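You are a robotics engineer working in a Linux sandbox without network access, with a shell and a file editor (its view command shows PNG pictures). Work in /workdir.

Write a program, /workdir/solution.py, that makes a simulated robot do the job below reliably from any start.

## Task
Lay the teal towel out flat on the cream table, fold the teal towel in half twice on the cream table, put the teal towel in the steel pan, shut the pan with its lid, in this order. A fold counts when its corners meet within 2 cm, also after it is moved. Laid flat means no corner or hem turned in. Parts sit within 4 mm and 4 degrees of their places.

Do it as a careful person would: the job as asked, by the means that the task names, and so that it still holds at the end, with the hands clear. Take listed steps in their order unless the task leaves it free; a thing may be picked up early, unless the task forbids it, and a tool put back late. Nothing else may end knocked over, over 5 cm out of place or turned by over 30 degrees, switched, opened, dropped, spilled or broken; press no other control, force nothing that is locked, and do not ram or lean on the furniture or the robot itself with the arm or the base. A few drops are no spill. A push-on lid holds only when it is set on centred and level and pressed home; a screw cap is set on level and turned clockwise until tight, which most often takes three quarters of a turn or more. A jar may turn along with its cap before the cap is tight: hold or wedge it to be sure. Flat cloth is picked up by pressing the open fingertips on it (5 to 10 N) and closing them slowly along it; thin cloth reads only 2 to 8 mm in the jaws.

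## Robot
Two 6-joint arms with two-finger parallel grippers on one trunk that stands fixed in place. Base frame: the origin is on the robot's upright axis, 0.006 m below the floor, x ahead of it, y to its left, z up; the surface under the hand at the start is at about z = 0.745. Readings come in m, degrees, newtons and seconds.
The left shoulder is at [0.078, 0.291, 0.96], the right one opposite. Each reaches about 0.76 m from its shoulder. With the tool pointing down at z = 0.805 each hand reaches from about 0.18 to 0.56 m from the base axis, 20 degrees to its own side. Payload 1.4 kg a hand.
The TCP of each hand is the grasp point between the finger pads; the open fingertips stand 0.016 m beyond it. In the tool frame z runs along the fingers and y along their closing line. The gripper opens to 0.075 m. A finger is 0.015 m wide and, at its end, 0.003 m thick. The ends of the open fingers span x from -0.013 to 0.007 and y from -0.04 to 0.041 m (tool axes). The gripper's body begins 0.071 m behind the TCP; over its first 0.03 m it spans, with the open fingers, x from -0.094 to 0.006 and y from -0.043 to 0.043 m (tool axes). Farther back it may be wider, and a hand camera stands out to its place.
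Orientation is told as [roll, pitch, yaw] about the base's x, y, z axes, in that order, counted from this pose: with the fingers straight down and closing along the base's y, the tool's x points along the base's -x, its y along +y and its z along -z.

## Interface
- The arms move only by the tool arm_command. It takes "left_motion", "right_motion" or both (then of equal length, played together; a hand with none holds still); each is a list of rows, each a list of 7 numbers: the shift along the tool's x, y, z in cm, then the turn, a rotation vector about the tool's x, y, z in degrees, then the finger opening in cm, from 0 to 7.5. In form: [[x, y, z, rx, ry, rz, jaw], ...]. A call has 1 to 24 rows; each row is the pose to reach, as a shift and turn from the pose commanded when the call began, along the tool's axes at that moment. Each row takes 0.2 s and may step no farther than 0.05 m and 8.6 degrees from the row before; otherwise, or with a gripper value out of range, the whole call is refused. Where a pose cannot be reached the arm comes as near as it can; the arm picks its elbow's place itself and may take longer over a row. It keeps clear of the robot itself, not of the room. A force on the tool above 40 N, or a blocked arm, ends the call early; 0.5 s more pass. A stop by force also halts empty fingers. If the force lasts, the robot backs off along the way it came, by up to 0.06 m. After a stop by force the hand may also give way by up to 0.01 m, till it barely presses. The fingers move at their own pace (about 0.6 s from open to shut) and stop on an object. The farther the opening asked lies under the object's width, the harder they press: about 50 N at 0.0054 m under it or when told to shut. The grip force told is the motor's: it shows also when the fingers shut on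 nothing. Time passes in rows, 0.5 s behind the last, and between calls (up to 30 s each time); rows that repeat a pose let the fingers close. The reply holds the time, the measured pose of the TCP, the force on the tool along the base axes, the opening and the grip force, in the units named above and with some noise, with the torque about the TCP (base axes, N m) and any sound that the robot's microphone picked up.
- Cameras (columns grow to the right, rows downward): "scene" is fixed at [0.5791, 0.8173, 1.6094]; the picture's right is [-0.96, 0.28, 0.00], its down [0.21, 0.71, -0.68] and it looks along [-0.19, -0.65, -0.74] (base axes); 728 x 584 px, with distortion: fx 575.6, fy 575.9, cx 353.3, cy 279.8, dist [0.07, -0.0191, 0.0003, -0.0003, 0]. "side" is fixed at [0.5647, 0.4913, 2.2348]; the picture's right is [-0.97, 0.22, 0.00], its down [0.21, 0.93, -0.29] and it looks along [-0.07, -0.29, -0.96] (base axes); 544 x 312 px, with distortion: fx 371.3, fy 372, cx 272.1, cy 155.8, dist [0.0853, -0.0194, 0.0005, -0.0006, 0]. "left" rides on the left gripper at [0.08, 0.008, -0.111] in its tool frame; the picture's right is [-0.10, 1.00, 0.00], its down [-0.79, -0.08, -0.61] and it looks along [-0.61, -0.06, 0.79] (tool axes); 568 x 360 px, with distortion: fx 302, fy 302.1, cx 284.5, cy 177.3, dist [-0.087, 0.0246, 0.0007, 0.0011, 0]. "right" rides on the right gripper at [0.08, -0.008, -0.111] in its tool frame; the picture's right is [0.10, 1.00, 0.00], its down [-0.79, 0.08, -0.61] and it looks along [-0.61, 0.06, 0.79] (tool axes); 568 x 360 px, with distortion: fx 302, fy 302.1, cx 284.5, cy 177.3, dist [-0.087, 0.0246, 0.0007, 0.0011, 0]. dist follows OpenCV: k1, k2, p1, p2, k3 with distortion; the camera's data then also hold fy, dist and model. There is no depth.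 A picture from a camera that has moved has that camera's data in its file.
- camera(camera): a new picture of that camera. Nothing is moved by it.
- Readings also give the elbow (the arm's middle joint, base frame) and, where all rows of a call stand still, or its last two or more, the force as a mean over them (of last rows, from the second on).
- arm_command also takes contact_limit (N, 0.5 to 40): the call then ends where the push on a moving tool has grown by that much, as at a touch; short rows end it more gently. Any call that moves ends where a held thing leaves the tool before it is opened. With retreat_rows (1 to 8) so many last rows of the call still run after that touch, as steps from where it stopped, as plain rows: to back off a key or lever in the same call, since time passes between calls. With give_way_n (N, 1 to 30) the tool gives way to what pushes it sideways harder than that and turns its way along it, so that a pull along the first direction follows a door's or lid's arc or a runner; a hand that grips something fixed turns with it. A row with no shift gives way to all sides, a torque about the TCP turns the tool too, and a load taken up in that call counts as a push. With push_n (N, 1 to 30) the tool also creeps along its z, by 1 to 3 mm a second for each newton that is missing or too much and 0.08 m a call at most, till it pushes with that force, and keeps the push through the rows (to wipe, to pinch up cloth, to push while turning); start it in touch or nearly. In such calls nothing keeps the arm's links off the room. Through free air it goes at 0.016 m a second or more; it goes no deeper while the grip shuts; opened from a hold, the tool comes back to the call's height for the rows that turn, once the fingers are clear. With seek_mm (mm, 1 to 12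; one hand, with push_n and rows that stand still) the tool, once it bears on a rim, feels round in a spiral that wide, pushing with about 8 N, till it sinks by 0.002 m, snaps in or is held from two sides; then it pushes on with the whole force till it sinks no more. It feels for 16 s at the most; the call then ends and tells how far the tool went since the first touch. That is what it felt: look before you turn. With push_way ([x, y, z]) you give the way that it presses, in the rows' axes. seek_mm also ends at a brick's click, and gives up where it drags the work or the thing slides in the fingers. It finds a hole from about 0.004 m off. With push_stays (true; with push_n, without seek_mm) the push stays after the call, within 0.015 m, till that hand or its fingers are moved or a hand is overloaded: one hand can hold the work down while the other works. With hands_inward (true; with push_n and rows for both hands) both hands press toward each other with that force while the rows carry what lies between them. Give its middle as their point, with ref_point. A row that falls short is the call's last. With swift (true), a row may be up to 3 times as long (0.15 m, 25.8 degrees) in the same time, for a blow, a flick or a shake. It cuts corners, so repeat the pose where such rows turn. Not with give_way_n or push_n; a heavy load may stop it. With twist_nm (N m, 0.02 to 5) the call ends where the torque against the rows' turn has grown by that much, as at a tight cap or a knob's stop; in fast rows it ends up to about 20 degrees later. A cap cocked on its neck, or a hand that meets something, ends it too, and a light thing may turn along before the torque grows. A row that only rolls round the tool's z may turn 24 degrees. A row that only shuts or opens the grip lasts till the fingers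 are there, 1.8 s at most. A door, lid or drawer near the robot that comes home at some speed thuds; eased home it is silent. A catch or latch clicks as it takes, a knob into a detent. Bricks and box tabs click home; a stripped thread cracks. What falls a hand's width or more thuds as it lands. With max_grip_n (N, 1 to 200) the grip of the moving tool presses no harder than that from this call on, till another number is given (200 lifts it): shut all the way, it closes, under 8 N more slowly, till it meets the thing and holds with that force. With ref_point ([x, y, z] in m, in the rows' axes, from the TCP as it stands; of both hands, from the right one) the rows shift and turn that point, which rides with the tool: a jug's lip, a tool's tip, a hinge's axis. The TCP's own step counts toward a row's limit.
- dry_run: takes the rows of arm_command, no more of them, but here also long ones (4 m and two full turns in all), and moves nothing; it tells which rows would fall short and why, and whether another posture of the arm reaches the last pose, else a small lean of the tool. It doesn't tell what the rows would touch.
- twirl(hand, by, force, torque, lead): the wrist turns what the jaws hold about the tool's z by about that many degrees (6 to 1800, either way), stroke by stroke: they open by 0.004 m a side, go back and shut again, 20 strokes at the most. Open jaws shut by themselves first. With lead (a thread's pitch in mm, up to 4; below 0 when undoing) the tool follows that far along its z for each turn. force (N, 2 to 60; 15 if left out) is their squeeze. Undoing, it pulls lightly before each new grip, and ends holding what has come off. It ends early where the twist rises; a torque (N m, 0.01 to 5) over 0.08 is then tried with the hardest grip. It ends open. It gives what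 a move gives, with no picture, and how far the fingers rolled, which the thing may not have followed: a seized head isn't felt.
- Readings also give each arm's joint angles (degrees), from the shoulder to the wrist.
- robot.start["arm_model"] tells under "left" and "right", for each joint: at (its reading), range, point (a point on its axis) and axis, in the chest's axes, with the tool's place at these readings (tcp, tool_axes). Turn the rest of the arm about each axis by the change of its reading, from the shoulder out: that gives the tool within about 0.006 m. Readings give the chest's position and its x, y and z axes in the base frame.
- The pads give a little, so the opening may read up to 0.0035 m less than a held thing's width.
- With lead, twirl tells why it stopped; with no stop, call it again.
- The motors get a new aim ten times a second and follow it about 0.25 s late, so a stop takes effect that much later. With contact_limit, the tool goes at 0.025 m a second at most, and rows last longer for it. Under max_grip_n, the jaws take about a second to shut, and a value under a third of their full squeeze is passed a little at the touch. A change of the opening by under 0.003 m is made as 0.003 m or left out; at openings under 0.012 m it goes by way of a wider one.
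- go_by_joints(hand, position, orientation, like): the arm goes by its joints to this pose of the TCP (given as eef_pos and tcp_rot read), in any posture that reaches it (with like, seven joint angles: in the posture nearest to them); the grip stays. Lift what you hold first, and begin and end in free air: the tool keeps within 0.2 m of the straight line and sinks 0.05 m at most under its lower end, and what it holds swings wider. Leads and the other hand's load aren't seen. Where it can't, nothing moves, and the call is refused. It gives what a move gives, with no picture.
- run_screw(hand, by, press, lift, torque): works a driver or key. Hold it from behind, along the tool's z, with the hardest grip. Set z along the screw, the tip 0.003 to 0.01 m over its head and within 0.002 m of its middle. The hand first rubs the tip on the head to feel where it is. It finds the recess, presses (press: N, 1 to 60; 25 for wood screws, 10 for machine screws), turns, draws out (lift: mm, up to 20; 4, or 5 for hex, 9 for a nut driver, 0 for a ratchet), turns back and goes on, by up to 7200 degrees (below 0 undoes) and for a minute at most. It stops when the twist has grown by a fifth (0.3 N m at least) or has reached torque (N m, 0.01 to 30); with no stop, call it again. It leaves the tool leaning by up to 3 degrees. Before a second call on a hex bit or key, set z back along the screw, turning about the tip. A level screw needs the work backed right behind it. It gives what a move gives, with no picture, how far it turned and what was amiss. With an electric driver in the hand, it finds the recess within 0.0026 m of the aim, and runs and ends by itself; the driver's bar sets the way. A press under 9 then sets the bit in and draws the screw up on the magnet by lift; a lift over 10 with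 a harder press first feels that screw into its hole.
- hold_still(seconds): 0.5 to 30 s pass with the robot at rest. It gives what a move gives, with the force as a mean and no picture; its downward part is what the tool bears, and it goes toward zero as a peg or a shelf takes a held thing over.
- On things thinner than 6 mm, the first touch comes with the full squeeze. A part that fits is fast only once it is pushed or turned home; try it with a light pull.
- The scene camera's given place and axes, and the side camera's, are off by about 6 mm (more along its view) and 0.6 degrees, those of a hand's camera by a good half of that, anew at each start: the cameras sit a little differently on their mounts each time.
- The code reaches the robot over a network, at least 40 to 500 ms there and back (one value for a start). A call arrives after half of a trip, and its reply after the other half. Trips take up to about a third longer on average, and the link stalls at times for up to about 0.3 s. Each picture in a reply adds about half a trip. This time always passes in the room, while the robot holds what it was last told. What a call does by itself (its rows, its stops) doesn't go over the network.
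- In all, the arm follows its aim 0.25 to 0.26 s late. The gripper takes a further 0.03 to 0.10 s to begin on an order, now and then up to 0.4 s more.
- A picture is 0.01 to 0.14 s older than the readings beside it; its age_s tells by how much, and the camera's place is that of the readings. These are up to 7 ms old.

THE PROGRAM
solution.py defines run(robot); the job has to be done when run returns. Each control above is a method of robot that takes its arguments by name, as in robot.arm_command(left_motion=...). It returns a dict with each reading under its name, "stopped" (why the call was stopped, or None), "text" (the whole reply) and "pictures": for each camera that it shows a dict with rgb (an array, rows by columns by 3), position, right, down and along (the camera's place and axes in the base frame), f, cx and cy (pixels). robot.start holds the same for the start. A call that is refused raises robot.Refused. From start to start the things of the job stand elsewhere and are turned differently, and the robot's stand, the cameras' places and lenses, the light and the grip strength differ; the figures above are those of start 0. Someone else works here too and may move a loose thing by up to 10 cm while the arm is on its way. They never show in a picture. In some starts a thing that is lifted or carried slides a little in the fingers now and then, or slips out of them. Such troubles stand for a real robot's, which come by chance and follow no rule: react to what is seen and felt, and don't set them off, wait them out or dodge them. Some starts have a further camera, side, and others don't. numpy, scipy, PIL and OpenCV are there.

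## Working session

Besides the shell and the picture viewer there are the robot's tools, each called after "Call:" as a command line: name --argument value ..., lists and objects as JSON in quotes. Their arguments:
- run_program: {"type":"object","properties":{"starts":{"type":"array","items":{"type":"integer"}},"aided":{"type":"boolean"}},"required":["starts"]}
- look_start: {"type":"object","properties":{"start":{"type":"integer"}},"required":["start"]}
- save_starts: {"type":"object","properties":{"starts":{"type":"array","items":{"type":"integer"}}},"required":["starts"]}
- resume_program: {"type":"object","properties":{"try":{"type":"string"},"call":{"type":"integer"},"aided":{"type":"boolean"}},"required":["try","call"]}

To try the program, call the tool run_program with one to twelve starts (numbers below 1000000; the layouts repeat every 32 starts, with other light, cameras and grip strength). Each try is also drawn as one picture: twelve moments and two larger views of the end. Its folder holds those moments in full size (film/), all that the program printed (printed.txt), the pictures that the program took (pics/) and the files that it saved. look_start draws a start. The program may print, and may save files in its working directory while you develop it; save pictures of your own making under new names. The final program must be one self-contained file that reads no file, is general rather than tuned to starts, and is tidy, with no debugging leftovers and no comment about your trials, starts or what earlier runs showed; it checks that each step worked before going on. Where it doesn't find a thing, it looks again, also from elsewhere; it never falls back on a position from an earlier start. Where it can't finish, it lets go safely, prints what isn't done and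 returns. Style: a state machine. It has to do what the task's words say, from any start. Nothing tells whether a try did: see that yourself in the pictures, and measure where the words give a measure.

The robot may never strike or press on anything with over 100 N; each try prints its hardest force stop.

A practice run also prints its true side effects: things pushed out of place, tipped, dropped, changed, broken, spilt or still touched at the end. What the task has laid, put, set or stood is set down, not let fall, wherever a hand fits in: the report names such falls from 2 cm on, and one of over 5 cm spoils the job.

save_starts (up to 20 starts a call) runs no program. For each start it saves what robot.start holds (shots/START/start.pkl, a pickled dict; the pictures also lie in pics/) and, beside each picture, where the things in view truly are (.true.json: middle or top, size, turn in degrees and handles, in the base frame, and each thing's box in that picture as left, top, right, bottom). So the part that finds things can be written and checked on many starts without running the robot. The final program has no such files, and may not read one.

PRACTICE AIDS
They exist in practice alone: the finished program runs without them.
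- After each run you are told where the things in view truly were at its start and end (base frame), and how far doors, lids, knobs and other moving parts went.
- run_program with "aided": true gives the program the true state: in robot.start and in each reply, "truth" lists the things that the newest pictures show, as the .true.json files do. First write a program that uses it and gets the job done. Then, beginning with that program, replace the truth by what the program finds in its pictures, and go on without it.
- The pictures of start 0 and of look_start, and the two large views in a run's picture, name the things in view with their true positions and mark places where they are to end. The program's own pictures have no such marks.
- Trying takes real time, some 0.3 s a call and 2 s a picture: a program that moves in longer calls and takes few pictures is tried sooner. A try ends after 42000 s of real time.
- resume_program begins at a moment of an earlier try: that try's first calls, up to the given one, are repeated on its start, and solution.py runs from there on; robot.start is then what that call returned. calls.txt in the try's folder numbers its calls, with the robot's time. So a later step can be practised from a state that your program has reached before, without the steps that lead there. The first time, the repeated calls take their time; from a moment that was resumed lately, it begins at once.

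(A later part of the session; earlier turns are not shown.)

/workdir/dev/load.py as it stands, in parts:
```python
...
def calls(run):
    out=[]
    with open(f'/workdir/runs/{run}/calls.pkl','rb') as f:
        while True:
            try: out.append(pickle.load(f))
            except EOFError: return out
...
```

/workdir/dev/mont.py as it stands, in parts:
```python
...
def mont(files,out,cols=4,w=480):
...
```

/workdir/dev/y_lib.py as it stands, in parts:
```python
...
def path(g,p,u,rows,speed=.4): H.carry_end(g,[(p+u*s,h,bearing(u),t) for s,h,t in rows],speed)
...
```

```bash
cd /workdir; cat src/70_cloth.py src/35_outline.py
```

```text
# ---------------------------------------------------------------- handling cloth

def finger_pose(point, axes, out, jaw):
    """The pose that has the tip of the finger on the side out at the point."""
    return tip_pose(point, axes).shifted(-axes[:, 1] * np.sign(axes[:2, 1] @ out) * (jaw / 2 + 0.003))


def firmness(pose):
    """The share of the usual force with which a hand presses down; a leaning one skids if it presses hard."""
    return float(np.interp(length(pose.axes[:2, 2]), (0.25, 0.53), (1, 0.45)))


@dataclass
class EndGrip:
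    """A grip across an end (1 the left one, -1 the right one) of the doubled towel, near its open corner."""
    hand: str
    end: int
    lean: float

    TILT, FROM_CORNER = 28, 0.048
    HELD_FROM_CORNER = 0.043
    # How far beyond the edge the outer finger is, and the opening: a narrow one, so that no hump gets into it.
    BITE = np.vstack([np.linspace((0.01, 0.038), (-0.014, 0.035), 6), np.linspace((-0.016, 0.028), (-0.027, 0.0), 5)])

    def axes(self, out_angle, tilt):
        """For an end that points that way; tilt (degrees) points the fingers into the towel."""
        return tool_axes(out_angle - self.end * np.pi / 2, self.lean, -self.end * tilt * DEG)

    def letting_go(self, corner, out, opening):
        """Where the fingertips have to open for the held corners to come down on that one, at the other end.

        The wider the fingers stand, the more cloth is between them.
        """
        return (corner + self.end * leftward(out) * self.HELD_FROM_CORNER
                + out * (9 * (min(opening, 0.005) - 0.0037) - 0.03 * self.lean))

    def closing(self, edge, out, z):
        """The poses and openings through which the outer finger sweeps the table."""
        return [(finger_pose(at_height(edge + out * beyond, z), self.axes(bearing(out), self.TILT), out, jaw), jaw)
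                for beyond, jaw in self.BITE]


class Hands:
    """Pinching, carrying and letting go of cloth."""

    PINCH_JAW, HOVER, SQUEEZE = 0.045, 0.09, 40
    FIRM, THICK = 0.0022, 0.0068  # openings: of a sure pinch, of a wad

    def __init__(self, body, scene):
        self.body, self.scene = body, scene
        self.corner_yaw = dict.fromkeys(HANDS, np.pi)  # each hand's yaw, from the way in which its corner points

    def fits(self, hand, pose, jaw):
        """Whether the hand can press on the table there; a nearly straight arm would skid."""
        return (all(self.body.reaches(hand, pose.shifted(UP * rise)) for rise in (-0.015, 0.04))
                and posture_for(hand, pose)[2] > 50 * DEG and self.scene.gap_to_things(pose, jaw) > 0.006)

    def grip_pose(self, hand, spot, yaw, strictness=1):
        """A pose with both fingertips on the spot, as near to that yaw, or else to its opposite, as can be."""
        point = at_height(spot, self.scene.floor(spot))
        options = itertools.product((0, 180), range(-90, 91, 15), range(-32, 41, 4))
        for flip, swerve, lean in sorted(options, key=lambda o: 0.1 * o[0] + strictness * abs(o[1]) + 2.5 * abs(o[2])):
            pose = tip_pose(point, tool_axes(yaw + (flip + swerve) * DEG, lean * DEG))
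            if self.fits(hand, pose, self.PINCH_JAW) and all(
                    self.body.has_room(hand, pose.shifted(-back * pose.axes[:, 2])) for back in (0, self.HOVER)):
                return pose
        raise StepFailed("a part of the towel is out of reach")

    def gets_at(self, hand, spot):
        point, yaw = at_height(spot, self.scene.floor(spot)), bearing(spot - SHOULDER[hand][:2])
        return any(self.fits(hand, tip_pose(point, tool_axes(yaw, lean * DEG)), self.PINCH_JAW)
                   for lean in range(-32, 41, 8))

    def hover(self, hand, grip, height=CLOTH, walls=True):
        """Bring the open hand over a grip and see the towel from there, with or without the pan's walls."""
        spot = grip.to_base(TIP)
        self.body.go_to(hand, grip.shifted(-self.HOVER * grip.axes[:, 2]), JAW_OPEN)
        picture = self.body.look(hand)
        return Outline([picture if walls else self.scene.without_walls(picture)],
                       spot[2] + height - CLOTH / 2, spot, 0.3)

    def press(self, hand, steps, forces, squeeze=SQUEEZE):
        """Press the open fingertips on the table, shut them through these steps of (pose, opening), and rise a little.

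        The second force is for the shutting: more, so that they don't ride up.
        False if they stuck on the way, and were shut where they stood.
        """
        body, (grip, jaw) = self.body, steps[0]
        push = {"push_way": (-grip.axes[2]).tolist(), "max_grip_n": squeeze}
        body.go_to(hand, grip.shifted(UP * 0.04), jaw)
        body.sink(hand, grip, jaw, (0.025, 0.016, 0.008, 0.0))
        body.play({hand: [(None, jaw)] * 4}, push_n=forces[0], **push)
        offset = body.aimed_pose(hand).p - grip.p
        push["push_n"] = forces[1]
        swept = body.play({hand: [(pose.shifted(offset), opening) for pose, opening in steps[1:]]}, **push)
        for _ in range(0 if swept else 2):
            if body.play({hand: [(None, body.opening(hand) / 2), (None, 0.0), (None, 0.0)]}, **push):
                break
        self.ease_off(hand, steps[-1][0].p[2] + 0.025)
        return swept

    def pinch(self, hand, grip):
        self.press(hand, [(grip, jaw) for jaw in np.linspace(self.PINCH_JAW, 0, 9)],
                   (8 * firmness(grip), 14 * firmness(grip)))
        return self.body.opening(hand) > self.FIRM

    def ease_off(self, hand, z, jaw=0.0):
        """Rise from a press, which has moved the aim down by an unknown way."""
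        body = self.body
        goal = Pose(at_height(body.pose(hand).p, z), body.aimed_pose(hand).axes)
        body.aim[hand] = Pose(at_height(body.aim[hand].p, body.read_pose(hand).p[2] - 0.015), body.aim[hand].axes)
        for _ in range(3):
            body.move({hand: [(goal, jaw)]}, 0.4)
            if body.pose(hand).p[2] > z - 0.008:
                break

    def carrying_pose(self, hand, point, yaw, tip_over):
        """As near to that yaw and tipping as the arm gets, and higher than the point if a thing is in the way."""
        radial = bearing(point - SHOULDER[hand])
        upright = tool_axes(radial + np.clip(wrap(yaw - radial), -100 * DEG, 100 * DEG))
        for rise in np.arange(0, 0.1, 0.01):
            try:
                pose = self.body.reaching_pose(hand, point + UP * rise, turn(tip_over) @ upright)
            except StepFailed:
                pose = self.body.reaching_pose(hand, point + [0.015, 0, rise], turn(tip_over / 2) @ upright)
            if self.scene.gap_to_things(pose, 0.05) > 0.008:
                break
        return pose

    def carry(self, ways, speed=0.7, yaws=None, tipping=None):
        """Take the fingertips through points, turning each hand to its yaw by the end.

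        The hands are upright, unless tipping gives a rotation vector for each point.
        """
        body, paths = self.body, {}
        for hand, way in ways.items():
            points = refined(np.vstack([body.aimed_pose(hand).to_base(TIP), way]))
            tips = np.zeros_like(points) if tipping is None else refined(np.vstack([np.zeros(3), tipping]))
            radial = bearing(points[[0, -1]] - SHOULDER[hand])
            ends = np.array([body.yaw(hand), body.yaw(hand) if yaws is None else yaws[hand]])
            turning = np.linspace(*(radial + wrap(ends - radial)), len(points) + 1)[1:]
            paths[hand] = [self.carrying_pose(hand, *step) for step in zip(points, turning, tips)]
        self.guide(paths, speed)

    def end_poses(self, grip, steps):
        """The poses for steps of (place, height, way in which the gripped end points, tilt in degrees)."""
        rows = refined(np.array([np.r_[xy, self.scene.table_z + height, angle, tilt]
                                 for xy, height, angle, tilt in steps]))
        return [self.body.reaching_pose(grip.hand, row[:3], grip.axes(*row[3:])) for row in rows]

    def carry_end(self, grip, steps, speed):
        self.guide({grip.hand: self.end_poses(grip, steps)}, speed)

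    def guide(self, paths, speed):
        """Go through poses without losing what is held. Where an arm falls short of one, go on to the next."""
        body = self.body
        held = [hand for hand in HANDS if body.holds(hand)]
        while all(paths.values()):
            done = body.move({hand: [(pose, None) for pose in path] for hand, path in paths.items()}, speed)
            if not all(map(body.holds, held)):
                raise StepFailed("something slipped out of the fingers")
            if done:
                return
            if body.readings["stopped"]:
                raise StepFailed("an arm was held up")
            passed = max(np.argmin([length(pose.p - body.pose(hand).p) for pose in path])
                         for hand, path in paths.items())
            paths = {hand: path[passed + 1:] for hand, path in paths.items()}

    def tighten(self, most):
        """Part the hands until the towel between them holds them back; gives the span that keeps it just taut."""
        body = self.body
        while True:
            aimed = body.aimed_pose("left").to_base(TIP) - body.aimed_pose("right").to_base(TIP)
            span = length(body.tip("left") - body.tip("right"))
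            if length(aimed) > min(most, span + 0.02):
                return span + 0.008
            parted = body.play({hand: [(body.aimed_pose(hand).shifted(SIDE[hand] * 0.007 * unit(aimed)), None)]
                                for hand in HANDS})
            if not parted or not all(map(body.holds, HANDS)):
                raise StepFailed("the towel slipped")

    def let_go(self, aways, jaw=0.05):
        """Open these hands and take each away by its shift."""
        body = self.body
        body.move({hand: [(None, jaw / 2), (None, jaw), (body.aimed_pose(hand).shifted(away / 3), jaw)]
                   for hand, away in aways.items()}, 0.4)
        self.carry({hand: [body.tip(hand) + away * 2 / 3] for hand, away in aways.items()})

    def put_down(self, strokes, first_jaw=0.0, last_jaw=PINCH_JAW):
        """Lower the fingertips onto the cloth, open them there while each hand makes its stroke, and rise."""
        body, paths = self.body, {}
        for hand, stroke in strokes.items():
            pose = body.aimed_pose(hand)
            sunk = self.scene.floor(body.tip(hand)) - 0.003 - pose.to_base(TIP)[2]
            paths[hand] = [(pose, None)]
            for share in np.linspace(0, 1, 7):
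                step, jaw = (pose.shifted(at_height(share * stroke, sunk)),
                             np.interp(share, (0, 0.7), (first_jaw, last_jaw)))
                paths[hand].append((step if self.scene.gap_to_things(step, jaw) > 0.003 else paths[hand][-1][0], jaw))
        body.play(paths, 0.4)
        body.move({hand: [(path[-1][0].shifted(UP * rise), last_jaw) for rise in (0.02, 0.1)]
                   for hand, path in paths.items()}, 0.6)

    def pinch_spot(self, hand, spot):
        grip = self.grip_pose(hand, spot, bearing(spot - SHOULDER[hand][:2]))
        self.hover(hand, grip)
        if not self.pinch(hand, grip):
            raise StepFailed("the fingers didn't get hold of the towel")

    def pinch_tip(self, hand, tip, out):
        """Pinch a corner that sticks out, looking again from just above it; gives the corner as last seen."""
        for inset, twist in ((0.04, 0), (0.047, 0), (0.04, 45), (0.045, 90)):
            for _ in range(3):
                seen = tip
                tip, out = self.hover(hand, self.grip_pose(hand, tip - out * inset, bearing(-out))).tip(out, tip)
                if length(tip - seen) < 0.02:
                    break
            if self.pinch(hand, self.grip_pose(hand, tip - out * inset, bearing(-out) + twist * DEG)):
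                self.corner_yaw[hand] = self.body.yaw(hand) - bearing(out)
                return tip, out
        raise StepFailed("the fingers didn't get hold of a corner")

    def pinch_lone_tip(self, hand, tip, out):
        """As pinch_tip; if other layers come with the corner, draw it out from under them and pinch it anew."""
        tip, out = self.pinch_tip(hand, tip, out)
        if self.body.opening(hand) > self.THICK:
            self.put_down({hand: 0.03 * out}, 0.03)
            tip, out = self.hover(hand, self.grip_pose(hand, tip - 0.02 * out, bearing(-out))).tip(out, tip)
            self.smooth({hand: tip - 0.014 * out}, {hand: 0.05 * out})
            self.pinch_tip(hand, tip + 0.03 * out, out)

    def pinch_middle(self, hand, near, far):
        """Pinch the hem halfway between two corners."""
        along = unit(far - near)
        out = SIDE[hand] * leftward(along)
        for inset in (0.017, 0.022):
            outline = self.hover(hand, self.grip_pose(hand, (near + far) / 2 - inset * out, bearing(-out), 6))
            near, far = outline.corner(out - along, near), outline.corner(out + along, far)
            spot = outline.edge(out, (near + far) / 2 + 0.0028 * along) - inset * out
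            if self.pinch(hand, self.grip_pose(hand, spot, bearing(-out), 6)):
                return
        raise StepFailed("the fingers didn't get hold of a hem")

    def smooth(self, spots, strokes):
        """Set the fingertips on these spots of the towel and draw them along."""
        for hand, spot in spots.items():
            grip = self.grip_pose(hand, spot, bearing(spot - SHOULDER[hand][:2]))
            self.body.go_to(hand, grip.shifted(UP * 0.04), 0.01)
        self.put_down(strokes, 0.01, 0.01)

    def can_take(self, grip, edge, out):
        return all(self.fits(grip.hand, pose, jaw + 0.01)
                   for pose, jaw in grip.closing(edge, out, self.scene.table_z)[::8])

    def can_lay(self, grip, place, height, angle, tilt):
        return self.fits(grip.hand,
                         tip_pose(at_height(place, self.scene.table_z + height), grip.axes(angle, tilt)), 0.04)

    def take_end(self, grip, corner, out):
        """Close the fingers across an end, one under both layers and one on top."""
        hand, inward = grip.hand, grip.end * leftward(out)
        spot = at_height(corner + inward * grip.FROM_CORNER, self.scene.table_z)
        for tries_left in (2, 1, 0):
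            outline = self.hover(hand, tip_pose(spot, grip.axes(bearing(out), 0)), 1.4 * CLOTH)
            edge = outline.edge(out, outline.corner(out - inward, corner) + inward * grip.FROM_CORNER)
            swept = self.press(hand, grip.closing(edge, out, spot[2]), (2 + tries_left, 8 + tries_left))
            dbg("took 2", self.body.opening(hand), swept)
            if (swept or not tries_left) and 0.0036 < self.body.opening(hand) < self.THICK:
                return
            self.let_go({hand: at_height(0.045 * out, 0.06)})
        raise StepFailed("the fingers didn't get hold of both layers")

    def release(self, hand, way, steps, jaw):
        """Open the fingers, and take them through steps of (distance that way, rise)."""
        pose = self.body.aimed_pose(hand)
        self.body.move({hand: [(pose.shifted(at_height(ahead * way, rise)), jaw) for ahead, rise in steps]}, 0.25)
        self.carry({hand: [self.body.tip(hand) + UP * 0.05]})


# ---------------------------------------------------------------- finding the towel

CLOTH = 0.005


class Outline:
    """Where the towel covers a level plane, as some pictures show it."""

    CELL = 0.002

    def __init__(self, pictures, z, centre, reach, whole=False, beside=None):
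        """With whole, only the largest patch counts. With beside, the pan's place, what it mirrors is left out."""
        self.grid = plan_grid(centre, 0, reach, self.CELL)
        teal = np.zeros(self.grid.shape[:2], bool)
        bare = surely_bare = teal if beside is None else outside(beside, OUTER_HALF, self.grid) < 0
        for picture in pictures:
            pixels = picture.project(at_height(self.grid, z))
            covered = sample(picture.towel, pixels) > 0.5
            free = ~covered & (sample(cv2.dilate(picture.hidden, disc(4)), pixels, 1.0) == 0)
            teal, bare = teal | covered, bare | free
            surely_bare = surely_bare | free & (sample(picture.tealness, pixels) < 0.2)
        teal &= ~surely_bare
        bare &= ~teal
        labels, _ = ndimage.label(cv2.dilate(teal.astype(np.uint8), disc(3)))
        sizes = np.bincount(labels[teal], minlength=labels.max() + 1)
        self.mask = teal & (sizes[labels] >= max(60, sizes.max() * whole))
        self.cells = self.grid[self.mask]
        self.rim = self.grid[self.mask & ndimage.binary_dilation(bare & ~ndimage.binary_fill_holes(self.mask))]
        self.cut_off = self.grid[self.mask & ndimage.binary_dilation(~teal & ~bare, iterations=2)]
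        self.area = len(self.cells) * self.CELL ** 2
        if len(self.rim) < 10:
            raise StepFailed("the towel wasn't seen")

    def around(self, point, radius):
        return self.cells[length(self.cells - point[:2]) < radius]

    def corner(self, out, near=None, radius=0.06):
        """The point that sticks out farthest that way."""
        cells = self.cells if near is None else self.around(near, radius)
        if len(cells) < 40:
            raise StepFailed("the towel isn't where it was expected")
        reach = cells @ unit(out)
        return cells[reach > reach.max() - 0.003].mean(axis=0) + 0.002 * unit(out)

    def square_corner(self, out, near):
        """The point of a right angle that just holds both edges, a few centimetres from the corner."""
        tip = self.corner(out, near)
        band = self.around(tip, 0.08) - tip
        band = band[np.abs(band @ out + 0.03) < 0.01]
        return tip + sum(normal * np.percentile(band @ normal, 99) / 2
                         for normal in (out + leftward(out), out - leftward(out)))

    def tip(self, out, near=None, radius=0.07):
        """A corner, and the way in which it points."""
        for _ in range(2):
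            near, radius = self.corner(out, near, radius), 0.045
            out = unit(near - self.around(near, radius).mean(axis=0))
        return near, out

    def angle_at(self, corner, radius=0.04):
        return 2 * len(self.around(corner, radius)) * (self.CELL / radius) ** 2

    def edge(self, out, near):
        """Where the towel ends, going that way through a point."""
        aside, ahead = ((self.cells - near) @ np.column_stack([leftward(out), out])).T
        ahead = ahead[(np.abs(aside) < 0.01) & (np.abs(ahead) < 0.06)]
        if len(ahead) < 20:
            raise StepFailed("the towel isn't where it was expected")
        return near + out * np.sort(ahead)[-5]


class Shape:
    """An outline taken as a rectangle. Its corners go by (1 far or -1 near, 1 left or -1 right)."""

    def __init__(self, outline, yaw):
        self.outline = outline
        centre, size, angle = cv2.minAreaRect((1000 * outline.cells).astype(np.float32))
        self.centre, self.size = np.array(centre) / 1000, np.sort(size) / 1000
        self.yaw = yaw + wrap((angle + 90 * (size[0] > size[1])) * DEG - yaw, np.pi)
        self.across, self.along = heading(self.yaw), leftward(heading(self.yaw))
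        self.corners = {(i, j): outline.corner(i * self.across + j * self.along)
                        for i, j in ((1, 1), (-1, 1), (-1, -1), (1, -1))}
        self.angles = {key: outline.angle_at(corner) for key, corner in self.corners.items()}
        ring = np.array(list(self.corners.values()))
        following = np.roll(ring, -1, axis=0)
        self.widths, self.lengths = length(following - ring).reshape(2, 2).T
        self.raggedness = np.percentile(segment_distance(outline.rim[:, None], ring, following).min(axis=1), 99)

    def is_neat(self, folds):
        """Whether this is the towel lying flat, after so many folds. Only the far corners are then its own."""
        widths, lengths, area, bluntness, raggedness = (
            ((0.278, 0.32), (0.425, 0.475), 0.124, 122 * DEG, 0.018),
            ((0.105, 0.175), (0.42, 0.49), 0.06, 132 * DEG, 0.03),
            ((0.124, 0.167), (0.19, 0.256), 0.028, 140 * DEG, 0.0175))[folds]
        own = [angle for (side, _), angle in self.angles.items() if side == 1 or not folds]
        return (widths[0] < min(self.widths) and self.size[0] < widths[1] and self.outline.area > area
                and lengths[0] < min(self.lengths) and self.size[1] < lengths[1]
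                and max(own) < bluntness and self.raggedness < raggedness)

    def open_hem(self, tried):
        """The long side (1 far, -1 near) that lies best spread out, with both its corners free; None if neither.

        A side counts as worse for each time that it has been tried.
        """
        blunt = (58 if self.outline.area > 0.12 else 36) * DEG

        def flaw(side):
            span = length(self.corners[side, 1] - self.corners[side, -1])
            return max(abs(span - 0.44) / 0.05, *(abs(self.angles[side, j] - 92 * DEG) / blunt for j in (1, -1)))

        sides = [side for side in (-1, 1) if flaw(side) < 1 and tried.count(side) < 2 and self.outline.area > 0.085]
        return min(sides, key=lambda side: flaw(side) + 0.6 * tried.count(side), default=None)


def line_up(picture, fixed, centre):
    """Shift a hand camera's place until its picture shows the towel where that of the fixed camera does."""
    cell, most = 0.003, 8
    grid = at_height(plan_grid(centre, 0, 0.4, cell), centre[2])
    seen, known = (np.float32(np.where(sample(p.towel, p.project(grid)) > 0.5, 1,
                                       -1.0 * (sample(p.hidden, p.project(grid), 1.0) == 0)))
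                   for p in (picture, fixed))
    shifts = plan_grid((0, 0), 0, most + 0.1, 1).reshape(-1, 2).round()
    scores = cv2.matchTemplate(known, seen[most:-most, most:-most], cv2.TM_CCORR).ravel() - 30 * length(shifts)
    picture.camera = picture.camera.shifted(at_height(cell * shifts[scores.argmax()], 0))
    return picture


def hem_contrast(picture, z, start, end):
    """How clearly a hem that lies on other cloth shows, roughly along this line."""
    cloth = np.where(cv2.erode(picture.towel, disc(2)) > 0, picture.grey, np.float32(np.nan))
    share, across = np.linspace(0, 1, 50)[:, None, None], leftward(unit(end - start))
    best = 0.0
    for slant in np.arange(-0.03, 0.031, 0.002):
        aside = np.arange(-0.04, 0.04, 0.001)[:, None] + slant * (share - 0.5)
        strip = sample(cloth, picture.project(at_height(start + share * (end - start) + aside * across, z)), np.nan)
        dips = np.nan_to_num(np.clip(strip[:, :-6] + strip[:, 6:] - 2 * strip[:, 3:-3], -0.25, 0.25))
        best = max(best, dips.mean(axis=0).max())
    return best
```

```bash
cd /workdir; for s in 2009 2008 2007; do echo == $s; cat runs/124_start$s/printed.txt | cut -c1-110; ls runs/124_start$s/pics | wc -l; done; head -30 runs/124_start2009/calls.txt | cut -c1-200; ls runs/124_start2009/pics | head
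```

```text
== 2009
196 s, TAKE_TAIL: something slipped out of the fingers
455 s, HAND_OVER: an arm was held up on its way
860 s, CHECK_FOLD: the corners lie within 14 mm
915 s, CHECK_FOLD: the corners lie within 14 mm
986 s, CHECK_PAN: the corners lie within 24 mm
1148 s, STRETCH: something slipped out of the fingers
1552 s, CHECK_FOLD: the corners lie within 22 mm
2068 s, LAY_OUT: something slipped out of the fingers
2577 s, TAKE_HEM: a part of the towel is out of reach
2852 s, TAKE_HEM: a part of the towel is out of reach
3289 s, TAKE_HEM: a part of the towel is out of reach
3857 s, TAKE_HEM: a part of the towel is out of reach
4556 s, TAKE_FLAP: a part of the towel is out of reach
4980 s, TAKE_HEM: a part of the towel is out of reach
5246 s, TAKE_HEM: the towel isn't where it was expected
5747 s, TAKE_HEM: a part of the towel is out of reach
6538 s, TAKE_TAIL: something slipped out of the fingers
6838 s, STRETCH: something slipped out of the fingers
7598 s, TAKE_HEM: a part of the towel is out of reach
7893 s, TAKE_HEM: a part of the towel is out of reach
Not done: lay the towel out flat and fold it; fold it again; put it in the pan; shut the pan
1370
== 2008
470 s, CHECK_FOLD: the corners lie within 17 mm
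512 s, CHECK_FOLD: the corners lie within 17 mm
587 s, CHECK_PAN: the corners lie within 20 mm
787 s, LAY_OUT: something slipped out of the fingers
1715 s, CHECK_FOLD: the corners lie within 17 mm
1757 s, CHECK_FOLD: the corners lie within 20 mm
2174 s, CHECK_FOLD: the corners lie within 29 mm
2545 s, CHECK_FOLD: the corners lie within 16 mm
2587 s, CHECK_FOLD: the corners lie within 18 mm
2657 s, CHECK_PAN: the towel has come unfolded
3290 s, STRETCH: the hands don't get hold of opposite corners
3888 s, CHECK_FOLD: the corners lie within 21 mm
3929 s, TAKE_TAIL: something slipped out of the fingers
4988 s, CHECK_FOLD: the corners lie within 22 mm
5540 s, CHECK_FOLD: the corners lie within 22 mm
6215 s, CHECK_FOLD: the corners lie within 14 mm
6285 s, CHECK_PAN: the towel has come unfolded
6720 s, CHECK_FOLD: the corners lie within 22 mm
6759 s, TAKE_TAIL: something slipped out of the fingers
7168 s, CHECK_FOLD: the corners lie within 21 mm
Not done: lay the towel out flat and fold it; fold it again; put it in the pan; shut the pan
1486
== 2007
88 s, CLEAR_SITE: the fingers missed the lid's knob
2119 s, CHECK_FOLD: the corners lie within 15 mm
2155 s, CHECK_FOLD: the corners lie within 15 mm
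2217 s, CHECK_PAN: the towel has come unfolded
2445 s, LAY_OUT: something slipped out of the fingers
2996 s, LAY_OUT: something slipped out of the fingers
4096 s, LAY_OUT: something slipped out of the fingers
4585 s, CHECK_FOLD: the corners lie within 20 mm
5150 s, CHECK_FOLD: the corners lie within 17 mm
5199 s, CHECK_FOLD: the corners lie within 16 mm
5259 s, CHECK_PAN: the towel has come unfolded
5537 s, LAY_OUT: something slipped out of the fingers
6200 s, TAKE_FLAP: the towel isn't where it was expected
7187 s, CHECK_FOLD: the corners lie within 20 mm
7569 s, CHECK_FOLD: the corners lie within 19 mm
7606 s, CHECK_FOLD: the corners lie within 17 mm
7673 s, CHECK_PAN: the corners lie within 18 mm
7730 s, SHUT_PAN: something slipped out of the fingers
1818
1 1.3 s arm_command
2 2.5 s arm_command
3 4.5 s arm_command
4 4.8 s camera
5 7.1 s camera
6 9.9 s arm_command
7 10.2 s camera
8 13.6 s arm_command
9 13.9 s camera
10 19.1 s arm_command
11 19.4 s camera
12 22.8 s arm_command
13 23.1 s camera
14 28.6 s arm_command
15 28.8 s camera
16 31.8 s arm_command
17 32.1 s camera
18 37.8 s arm_command
19 39.5 s arm_command
20 39.8 s camera
21 44.8 s arm_command
22 45.1 s camera
23 48.4 s arm_command
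24 48.7 s camera
25 52.5 s arm_command
26 52.7 s camera
27 58.5 s arm_command
28 61.0 s arm_command
29 61.3 s camera
30 71.6 s arm_command
000_left.json
000_left.png
000_right.json
000_right.png
000_scene.json
000_scene.png
000_side.json
000_side.png
004_scene.json
004_scene.png
```

View /workdir/runs/124_start2009/film.png

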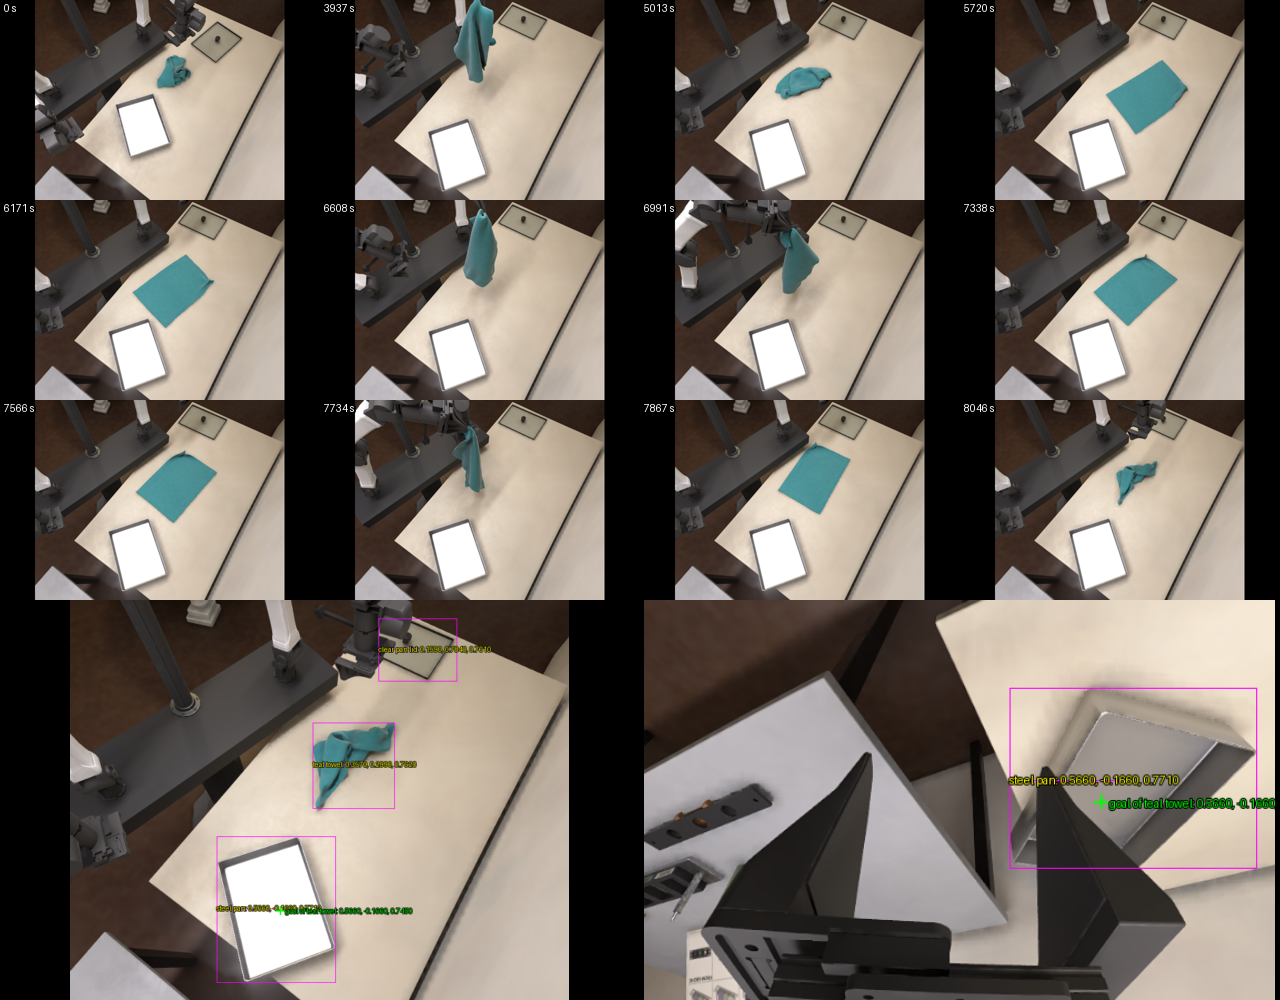

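```bash
cd /workdir; cat src/60_world.py; cat dev/mont.py; ls runs/124_start2009/pics/*scene.png | wc -l
```

```text
# ---------------------------------------------------------------- what is known of the table

class Scene:
    """The table, the lid and the pan, and the looks that keep their places up to date."""

    SURE, LIKELY = 0.7, 0.5

    def __init__(self, body):
        self.body = body
        self.table_z = 0.74
        self.places = {}
        self.table = None

    def clear_view(self, points):
        """Draw the arms in so that the scene camera sees these points."""
        camera = self.body.lenses["scene"].told.p
        goals = {}
        for hand in HANDS:
            def cost(swing):
                balls = arm_balls(hand, rest_posture(hand, swing))
                gaps = segment_distance(balls[:, None, :3], points[None], camera) - balls[:, 3:]
                return np.mean(gaps.min(axis=0) < 0.02) + 0.03 * abs(swing - 15 * DEG)

            goals[hand] = rest_posture(hand, min(np.arange(-30, 121, 15) * DEG, key=cost))
        self.body.travel(goals, JAW_OPEN)

    def sighting(self, hand, target, axes, distance):
        """The pose from which the hand's camera has the target between the open fingertips."""
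        lens = self.body.calibration.mount(hand).p
        return Pose(target - axes @ (lens + distance * unit(np.array([0.008, 0, FINGERTIP]) - lens)), axes)

    def viewpoints(self, hand, target, distances):
        """Postures in free air from which a hand sees the target."""
        slants = np.array([-24, -12, 0, 12, 24]) * DEG
        poses = (self.sighting(hand, target, turn([aside, -ahead, 0]) @ tool_axes(yaw * DEG), distance)
                 for yaw, ahead, aside, distance in itertools.product(range(-140, 141, 20), slants, slants, distances))
        postures = (posture_for(hand, pose) for pose in poses
                    if pose.p[2] > self.table_z + 0.13 and pose.p[0] < 0.62 and self.body.reaches(hand, pose, 7 * DEG))
        return [posture for posture in postures if posture[2] < 132 * DEG]

    def view(self, hand, target, distance, slant=0.0):
        """A picture of a place on the table from above; slant is the level part of the unit vector to the camera."""
        body, target, other = self.body, at_height(target, self.table_z), OTHER[hand]
        options = [q for q in self.viewpoints(hand, target, (distance, 1.25 * distance))
                   if body.has_room(hand, forward(hand, q)[0])]
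        now = {name: body.posture(name) for name in HANDS}

        def crowded(posture):
            return arms_gap({**now, hand: posture}) < 0.05

        def cost(posture):
            sight = (forward(hand, posture)[0] @ body.calibration.mount(hand)).p - target
            return (length(unit(sight)[:2] - slant) + length(sight) + 0.12 * length(posture - now[hand])
                    + max(0.0, abs(posture[4]) - 20 * DEG) + (2 if body.holds(other) else 0.25) * crowded(posture))

        if options:
            best = min(options, key=cost)
            if crowded(best) and not body.holds(other):
                body.travel({other: rest_posture(other, 15 * DEG)})
            body.travel({hand: best}, JAW_OPEN)
        return body.look(hand)

    def low_view(self, hand, target, out):
        """A picture of an edge of the towel from the side out, as flat as there is room for; None if there is none."""
        body, target = self.body, at_height(target, self.table_z)
        for lean, distance in itertools.product((28, 22, 16, 10), (0.225, 0.26)):
            pose = self.sighting(hand, target, tool_axes(bearing(-out), lean * DEG), distance)
            way = [pose.shifted(UP * 0.08), pose]
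            if (self.gap_to_things(pose, JAW_OPEN) > 0.015
                    and all(body.reaches(hand, p) and body.has_room(hand, p) for p in way)):
                for step in way:
                    body.go_to(hand, step, JAW_OPEN)
                picture = body.look(hand)
                body.go_to(hand, way[0])
                return self.without_walls(picture)
        return None

    def close_view(self, hand, target, slant=0.0):
        return self.without_walls(self.view(hand, target, 0.29, slant))

    def without_walls(self, picture):
        """Mask the walls of the pan, which mirror the towel."""
        before, picture.hidden = picture.hidden, np.zeros_like(picture.hidden)
        for wall in SOLIDS["pan"]:
            picture.hide_hull(self.places["pan"].to_base(box_corners(wall + [[-0.003], [0.003]])))
        picture.towel[picture.hidden > 0] = 0
        picture.hidden |= before
        return picture

    def gap_to_things(self, pose, jaw, names=("lid", "pan")):
        """How far a hand at this pose is from the lid and from the pan."""
        balls = np.vstack([HAND_BALLS[:2] + [0, side * jaw / 2, 0, -0.004] for side in (1, -1)] + [HAND_BALLS[2:]])
        return min((box_gap(place.from_base(pose.to_base(balls[:, :3])), balls[:, 3], box)
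                    for name, place in self.places.items() if name in names for box in SOLIDS[name]), default=np.inf)

    def room_at(self, points, names=("lid", "pan")):
        """How far each point is from the table's edge, the lid and the pan."""
        to_things = [outside(self.places[name], OUTER_HALF, points) for name in names]
        return np.min([-outside(self.table, TABLE_HALF, points), *to_things], axis=0)

    def handy_spot(self, spot, reaches, clear_of=("lid", "pan")):
        """A place near that spot on the table, clear of the robot and within these distances of its shoulders."""
        grid = plan_grid(spot, 0, 0.2, 0.01).reshape(-1, 2)
        lacks = [length(grid - SHOULDER[hand][:2]) - reach for hand, reach in reaches.items()]
        lacks += [2 * (0.05 - self.room_at(grid, clear_of)), 2 * (0.27 - grid[:, 0])]
        return grid[(length(grid - spot[:2]) + 3 * np.maximum(lacks, 0).sum(axis=0)).argmin()]

    def floor(self, spot):
        """The height of what a towel lies on there."""
        return self.table_z + SOLIDS["lid"][0, 1, 2] * (outside(self.places["lid"], OUTER_HALF, spot) < 0)

    def tour(self, hand, targets):
        """Pictures of each target from postures as unlike as can be."""
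        chosen = []
        away = rest_posture(OTHER[hand], 70 * DEG)
        for target, count in targets:
            options = [q for q in self.viewpoints(hand, target, (0.36, 0.46, 0.6))
                       if arms_gap({hand: q, OTHER[hand]: away}) > 0.04]
            for _ in range(count if options else 0):
                chosen.append(max(options,
                                  key=lambda q: min([length((q - c) * [1, 1, 1, 1, 1.5, 1]) for c in chosen] + [2])
                                  - 3 * length(forward(hand, q)[0].p - target)))
        pictures = []
        while chosen:
            chosen.sort(key=lambda q: -np.abs(q - self.body.posture(hand)).max())
            try:
                self.body.travel({hand: chosen.pop(), OTHER[hand]: away}, JAW_OPEN)
            except StepFailed:
                self.body.draw_in(hand)
            pictures.append(self.body.look(hand))
        return pictures

    def search(self):
        """Find the lid and the pan roughly, anywhere on the table."""
        area = at_height(plan_grid((0.42, 0), 0, 0.6, 0.1)[:, 3:10].reshape(-1, 2), self.table_z)
        self.clear_view(area)
        found = {}
        pictures = [self.body.look("scene")]
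        for swing in (-35, 0, 35, 70, None):
            for picture, name in itertools.product(pictures, FRAMES):
                score, place = search_frame(picture, name, self.table_z,
                                            avoid=found["lid"][1] if name == "pan" and "lid" in found else None)
                if score > found.get(name, (0.45,))[0]:
                    found[name] = (score, place)
            if swing is None or len(found) == 2 and min(score for score, _ in found.values()) > 0.55:
                break
            self.body.travel({hand: rest_posture(hand, swing * DEG) for hand in HANDS})
            pictures = [self.body.look(hand) for hand in HANDS]
        if len(found) < 2:
            raise StepFailed("the lid or the pan wasn't found")
        self.places = {name: place for name, (_, place) in found.items()}

    def calibrate(self):
        """Look at the lid and the pan with every camera, and fit one true frame to it all."""
        self.search()
        pictures = [self.body.look("scene")]
        for hand in HANDS:
            near, far = sorted((place.p for place in self.places.values()), key=lambda p: length(p - SHOULDER[hand]))
            pictures += self.tour(hand, [(far, 3), (near, 4)])
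        self.fit_to(pictures)
        self.table = find_table(pictures, self.places)

    def camera_fixes(self, name, pictures, known, doubt):
        """Place a thing by the first of the known cameras that sees it well, and then all cameras by the thing."""
        showing = [p for p in pictures if p.name == "scene" or length(p.project(self.places[name].p) - p.middle) < 150]
        for picture in sorted(showing, key=lambda p: length((p.camera.p - self.places[name].p)[:2])):
            if picture.name in known and self.locate(name, [picture]):
                break
        return [fix_camera(p, name, self.places[name], doubt if p.name in known else 8) for p in showing]

    def fit_to(self, pictures):
        """First by the lid, which is hard to mistake, then by both things."""
        fixes, misfits = [], []
        for names, doubt in ((["lid"], 8), (FRAMES, 4), (FRAMES, 1.5)):
            known = {fix.picture.name for fix in fixes} | {"scene"}
            fixes = [fix for name in names for fix in self.camera_fixes(name, pictures, known, doubt) if fix]
            if fixes:
                self.places, misfits = self.body.calibration.fit(fixes, self.places, pictures)
                self.table_z = self.places["lid"].p[2]
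        agreeing = Counter(fix.picture.name for fix, misfit in zip(fixes, misfits) if misfit < 5)
        if min(agreeing[hand] for hand in HANDS) < 2:
            raise StepFailed("the cameras don't agree")

    def nearer_hand(self, point):
        return min(HANDS, key=lambda hand: length((point[:2] - SHOULDER[hand][:2])))

    def locate(self, name, pictures):
        """Bring a thing's place up to date; False if the pictures don't show it near its last place."""
        known = self.places[name]
        place, share = refine_place(pictures, name, known)
        if share < self.SURE or length(place.p - known.p) > 0.01:
            other = next(self.places[key] for key in FRAMES if key != name)
            for picture in pictures:
                score, rough = search_frame(picture, name, self.table_z, known.p, 0.36, avoid=other)
                if rough is not None:
                    anew, agreeing = refine_place(pictures, name, rough, (9, 5, 3))
                    if agreeing > share + (-0.05 if score > 0.62 else 0.1):
                        place, share = anew, agreeing
        if share > self.LIKELY:
            self.places[name] = place
        return share > self.LIKELY

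    def has_moved(self, name):
        """Whether the scene camera shows a thing at another place than its last."""
        known = self.places[name]
        self.locate(name, [self.body.look("scene")])
        if (length(self.places[name].p - known.p) < 0.015
            and abs(wrap(self.places[name].yaw - known.yaw, np.pi)) < 4 * DEG):
            self.places[name] = known
        return self.places[name] is not known

    def find(self, name):
        """Look at a thing from close by and, if it isn't there, search for it."""
        for distance in (0.4, 0.55, 0.45):
            centre = self.places[name].p
            if self.locate(name, [self.view(self.nearer_hand(centre), centre, distance)]):
                return self.places[name]
            if distance > 0.5:
                self.search()
        raise StepFailed(f"the {name} wasn't found")

    def showing_towel(self, pictures):
        """These pictures and, until one shows the towel, more: of the pan, then of the rest of the table."""
        for spot in [self.places["pan"].p, *(np.array([0.4, y]) for y in (0.0, -0.3, 0.3, -0.55, 0.55))]:
            with suppress(StepFailed):
                Outline(pictures, self.table_z, self.table.p, 0.65)
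                break
            pictures = pictures + [self.view(self.nearer_hand(spot), spot, 0.45)]
        return pictures

    def survey(self, pictures, height, centre, beside):
        """The towel's outline, with further looks at the parts that these pictures don't show."""
        for _ in range(4):
            outline = Outline(pictures, self.table_z + height, centre, 0.65, True, beside)
            if len(outline.cut_off) < 12:
                break
            spot = outline.cut_off[length(outline.cut_off - outline.cells.mean(axis=0)).argmax()]
            pictures = pictures + [self.view(self.nearer_hand(spot), spot, 0.38)]
        return outline

    def overview(self, centre):
        """A picture of the table with the arms out of the way; things that were moved are found anew."""
        around = plan_grid(centre, 0, 0.28, 0.07).reshape(-1, 2)
        rims = [border(place.p, place.yaw, OUTER_HALF)[::5] for place in self.places.values()]
        self.clear_view(at_height(np.vstack([around] + rims), self.table_z))
        picture = self.body.look("scene")
        for name in FRAMES:
            if not self.locate(name, [picture]):
                centre = self.places[name].p
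                self.locate(name, [self.view(self.nearer_hand(centre), centre, 0.45)])
        for wall in SOLIDS["pan"]:
            picture.hide_hull(self.places["pan"].to_base(box_corners(wall)))
        return picture
import sys,glob,cv2,numpy as np,os
def mont(files,out,cols=4,w=480):
    ims=[]
    for f in files:
        im=cv2.imread(f) if isinstance(f,str) else f[1]
        name=os.path.basename(f) if isinstance(f,str) else f[0]
        h=int(w*0.8);s=min(w/im.shape[1],h/im.shape[0])
        im=cv2.resize(im,None,fx=s,fy=s,interpolation=cv2.INTER_AREA if s<1 else cv2.INTER_CUBIC)[:h,:w]
        ims.append((im,name))
    H=max(i.shape[0] for i,_ in ims);W=max(i.shape[1] for i,_ in ims);T=[]
    for im,name in ims:
        c=np.zeros((H,W,3),np.uint8);c[:im.shape[0],:im.shape[1]]=im
        cv2.putText(c,name[:-4] if name.endswith(('.png','.jpg')) else name,(3,14),0,.5,(0,0,255),1,cv2.LINE_AA);T.append(c)
    while len(T)%cols:T.append(T[0]*0)
    cv2.imwrite(out,np.vstack([np.hstack(T[i:i+cols]) for i in range(0,len(T),cols)]))
if __name__=='__main__':
    mont(sys.argv[3:],'/workdir/dev/t.png',int(sys.argv[1]),int(sys.argv[2]))
163
```

```bash
cd /workdir; cat > dev/t130.py <<'E'
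import sys,glob,cv2,numpy as np,re
d=sys.argv[1]
T={int(l.split()[0]):float(l.split()[1]) for l in open(d+'/calls.txt')}
prev=None
for f in sorted(glob.glob(d+'/pics/*_scene.png'),key=lambda f:int(re.findall(r'(\d+)_scene',f)[0])):
    n=int(re.findall(r'(\d+)_scene',f)[0])
    im=cv2.imread(f); m=(im.min(axis=2)>245).astype(np.uint8)
    m=cv2.morphologyEx(m,cv2.MORPH_OPEN,np.ones((5,5)))
    ys,xs=np.nonzero(m)
    if len(xs)<100: continue
    b=(xs.min(),ys.min(),xs.max(),ys.max())
    if prev is None or np.abs(np.array(b)-prev).max()>6: print(n,T.get(n),b,len(xs))
    prev=np.array(b)
E
python3 dev/t130.py runs/124_start2009
```

```text
(no output)
```

```bash
cd /workdir; cat > dev/t130.py <<'E'
import sys,glob,cv2,numpy as np,re
sys.path.insert(0,'dev')
from mont import mont
d=sys.argv[1]; t0,t1,n=map(float,sys.argv[2:5]); cam=sys.argv[5] if len(sys.argv)>5 else 'scene'
T={int(l.split()[0]):float(l.split()[1]) for l in open(d+'/calls.txt')}; T[0]=0
F=sorted((int(re.findall(r'(\d+)_[a-z]+.png',f)[0]),f) for f in glob.glob(d+f'/pics/*_{cam}.png'))
F=[(k,f) for k,f in F if t0<=T.get(k,0)<=t1]
F=[F[i] for i in sorted(set(np.linspace(0,len(F)-1,int(n)).round().astype(int)))]
cols=int(np.ceil(np.sqrt(len(F)*1.3)))
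mont([(f'{k} {T[k]:.0f}s',cv2.imread(f)) for k,f in F],'dev/t.png',cols,1500//cols)
E
python3 dev/t130.py runs/124_start2009 0 3000 30
```

```text
Traceback (most recent call last):
  File "/workdir/dev/t130.py", line 10, in <module>
    mont([(f'{k} {T[k]:.0f}s',cv2.imread(f)) for k,f in F],'dev/t.png',cols,1500//cols)
                  ~^^^
KeyError: 4032
```

View /workdir/dev/t.png

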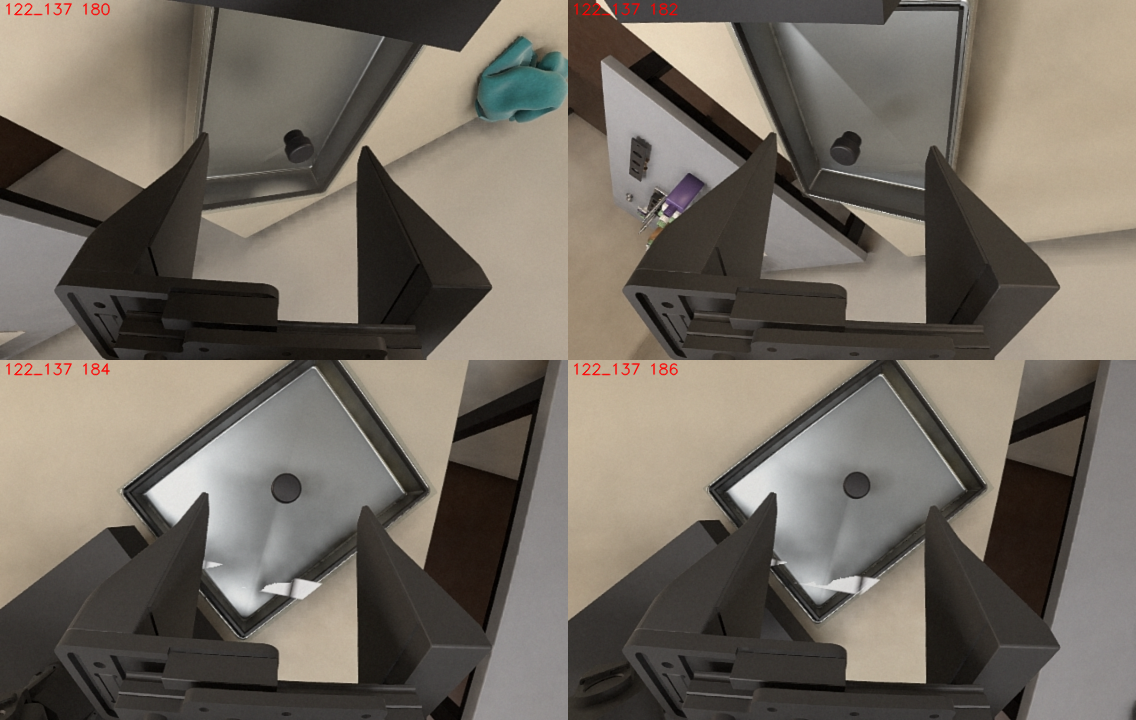

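```bash
cd /workdir; wc -l runs/124_start2009/calls.txt; tail -2 runs/124_start2009/calls.txt; sed -i 's/T.get(k,0)/T.get(k,1e9)/' dev/t130.py; python3 dev/t130.py runs/124_start2009 0 3000 30
```

```text
4018 runs/124_start2009/calls.txt
4017 8042.6 s arm_command
4018 8046.3 s arm_command
```

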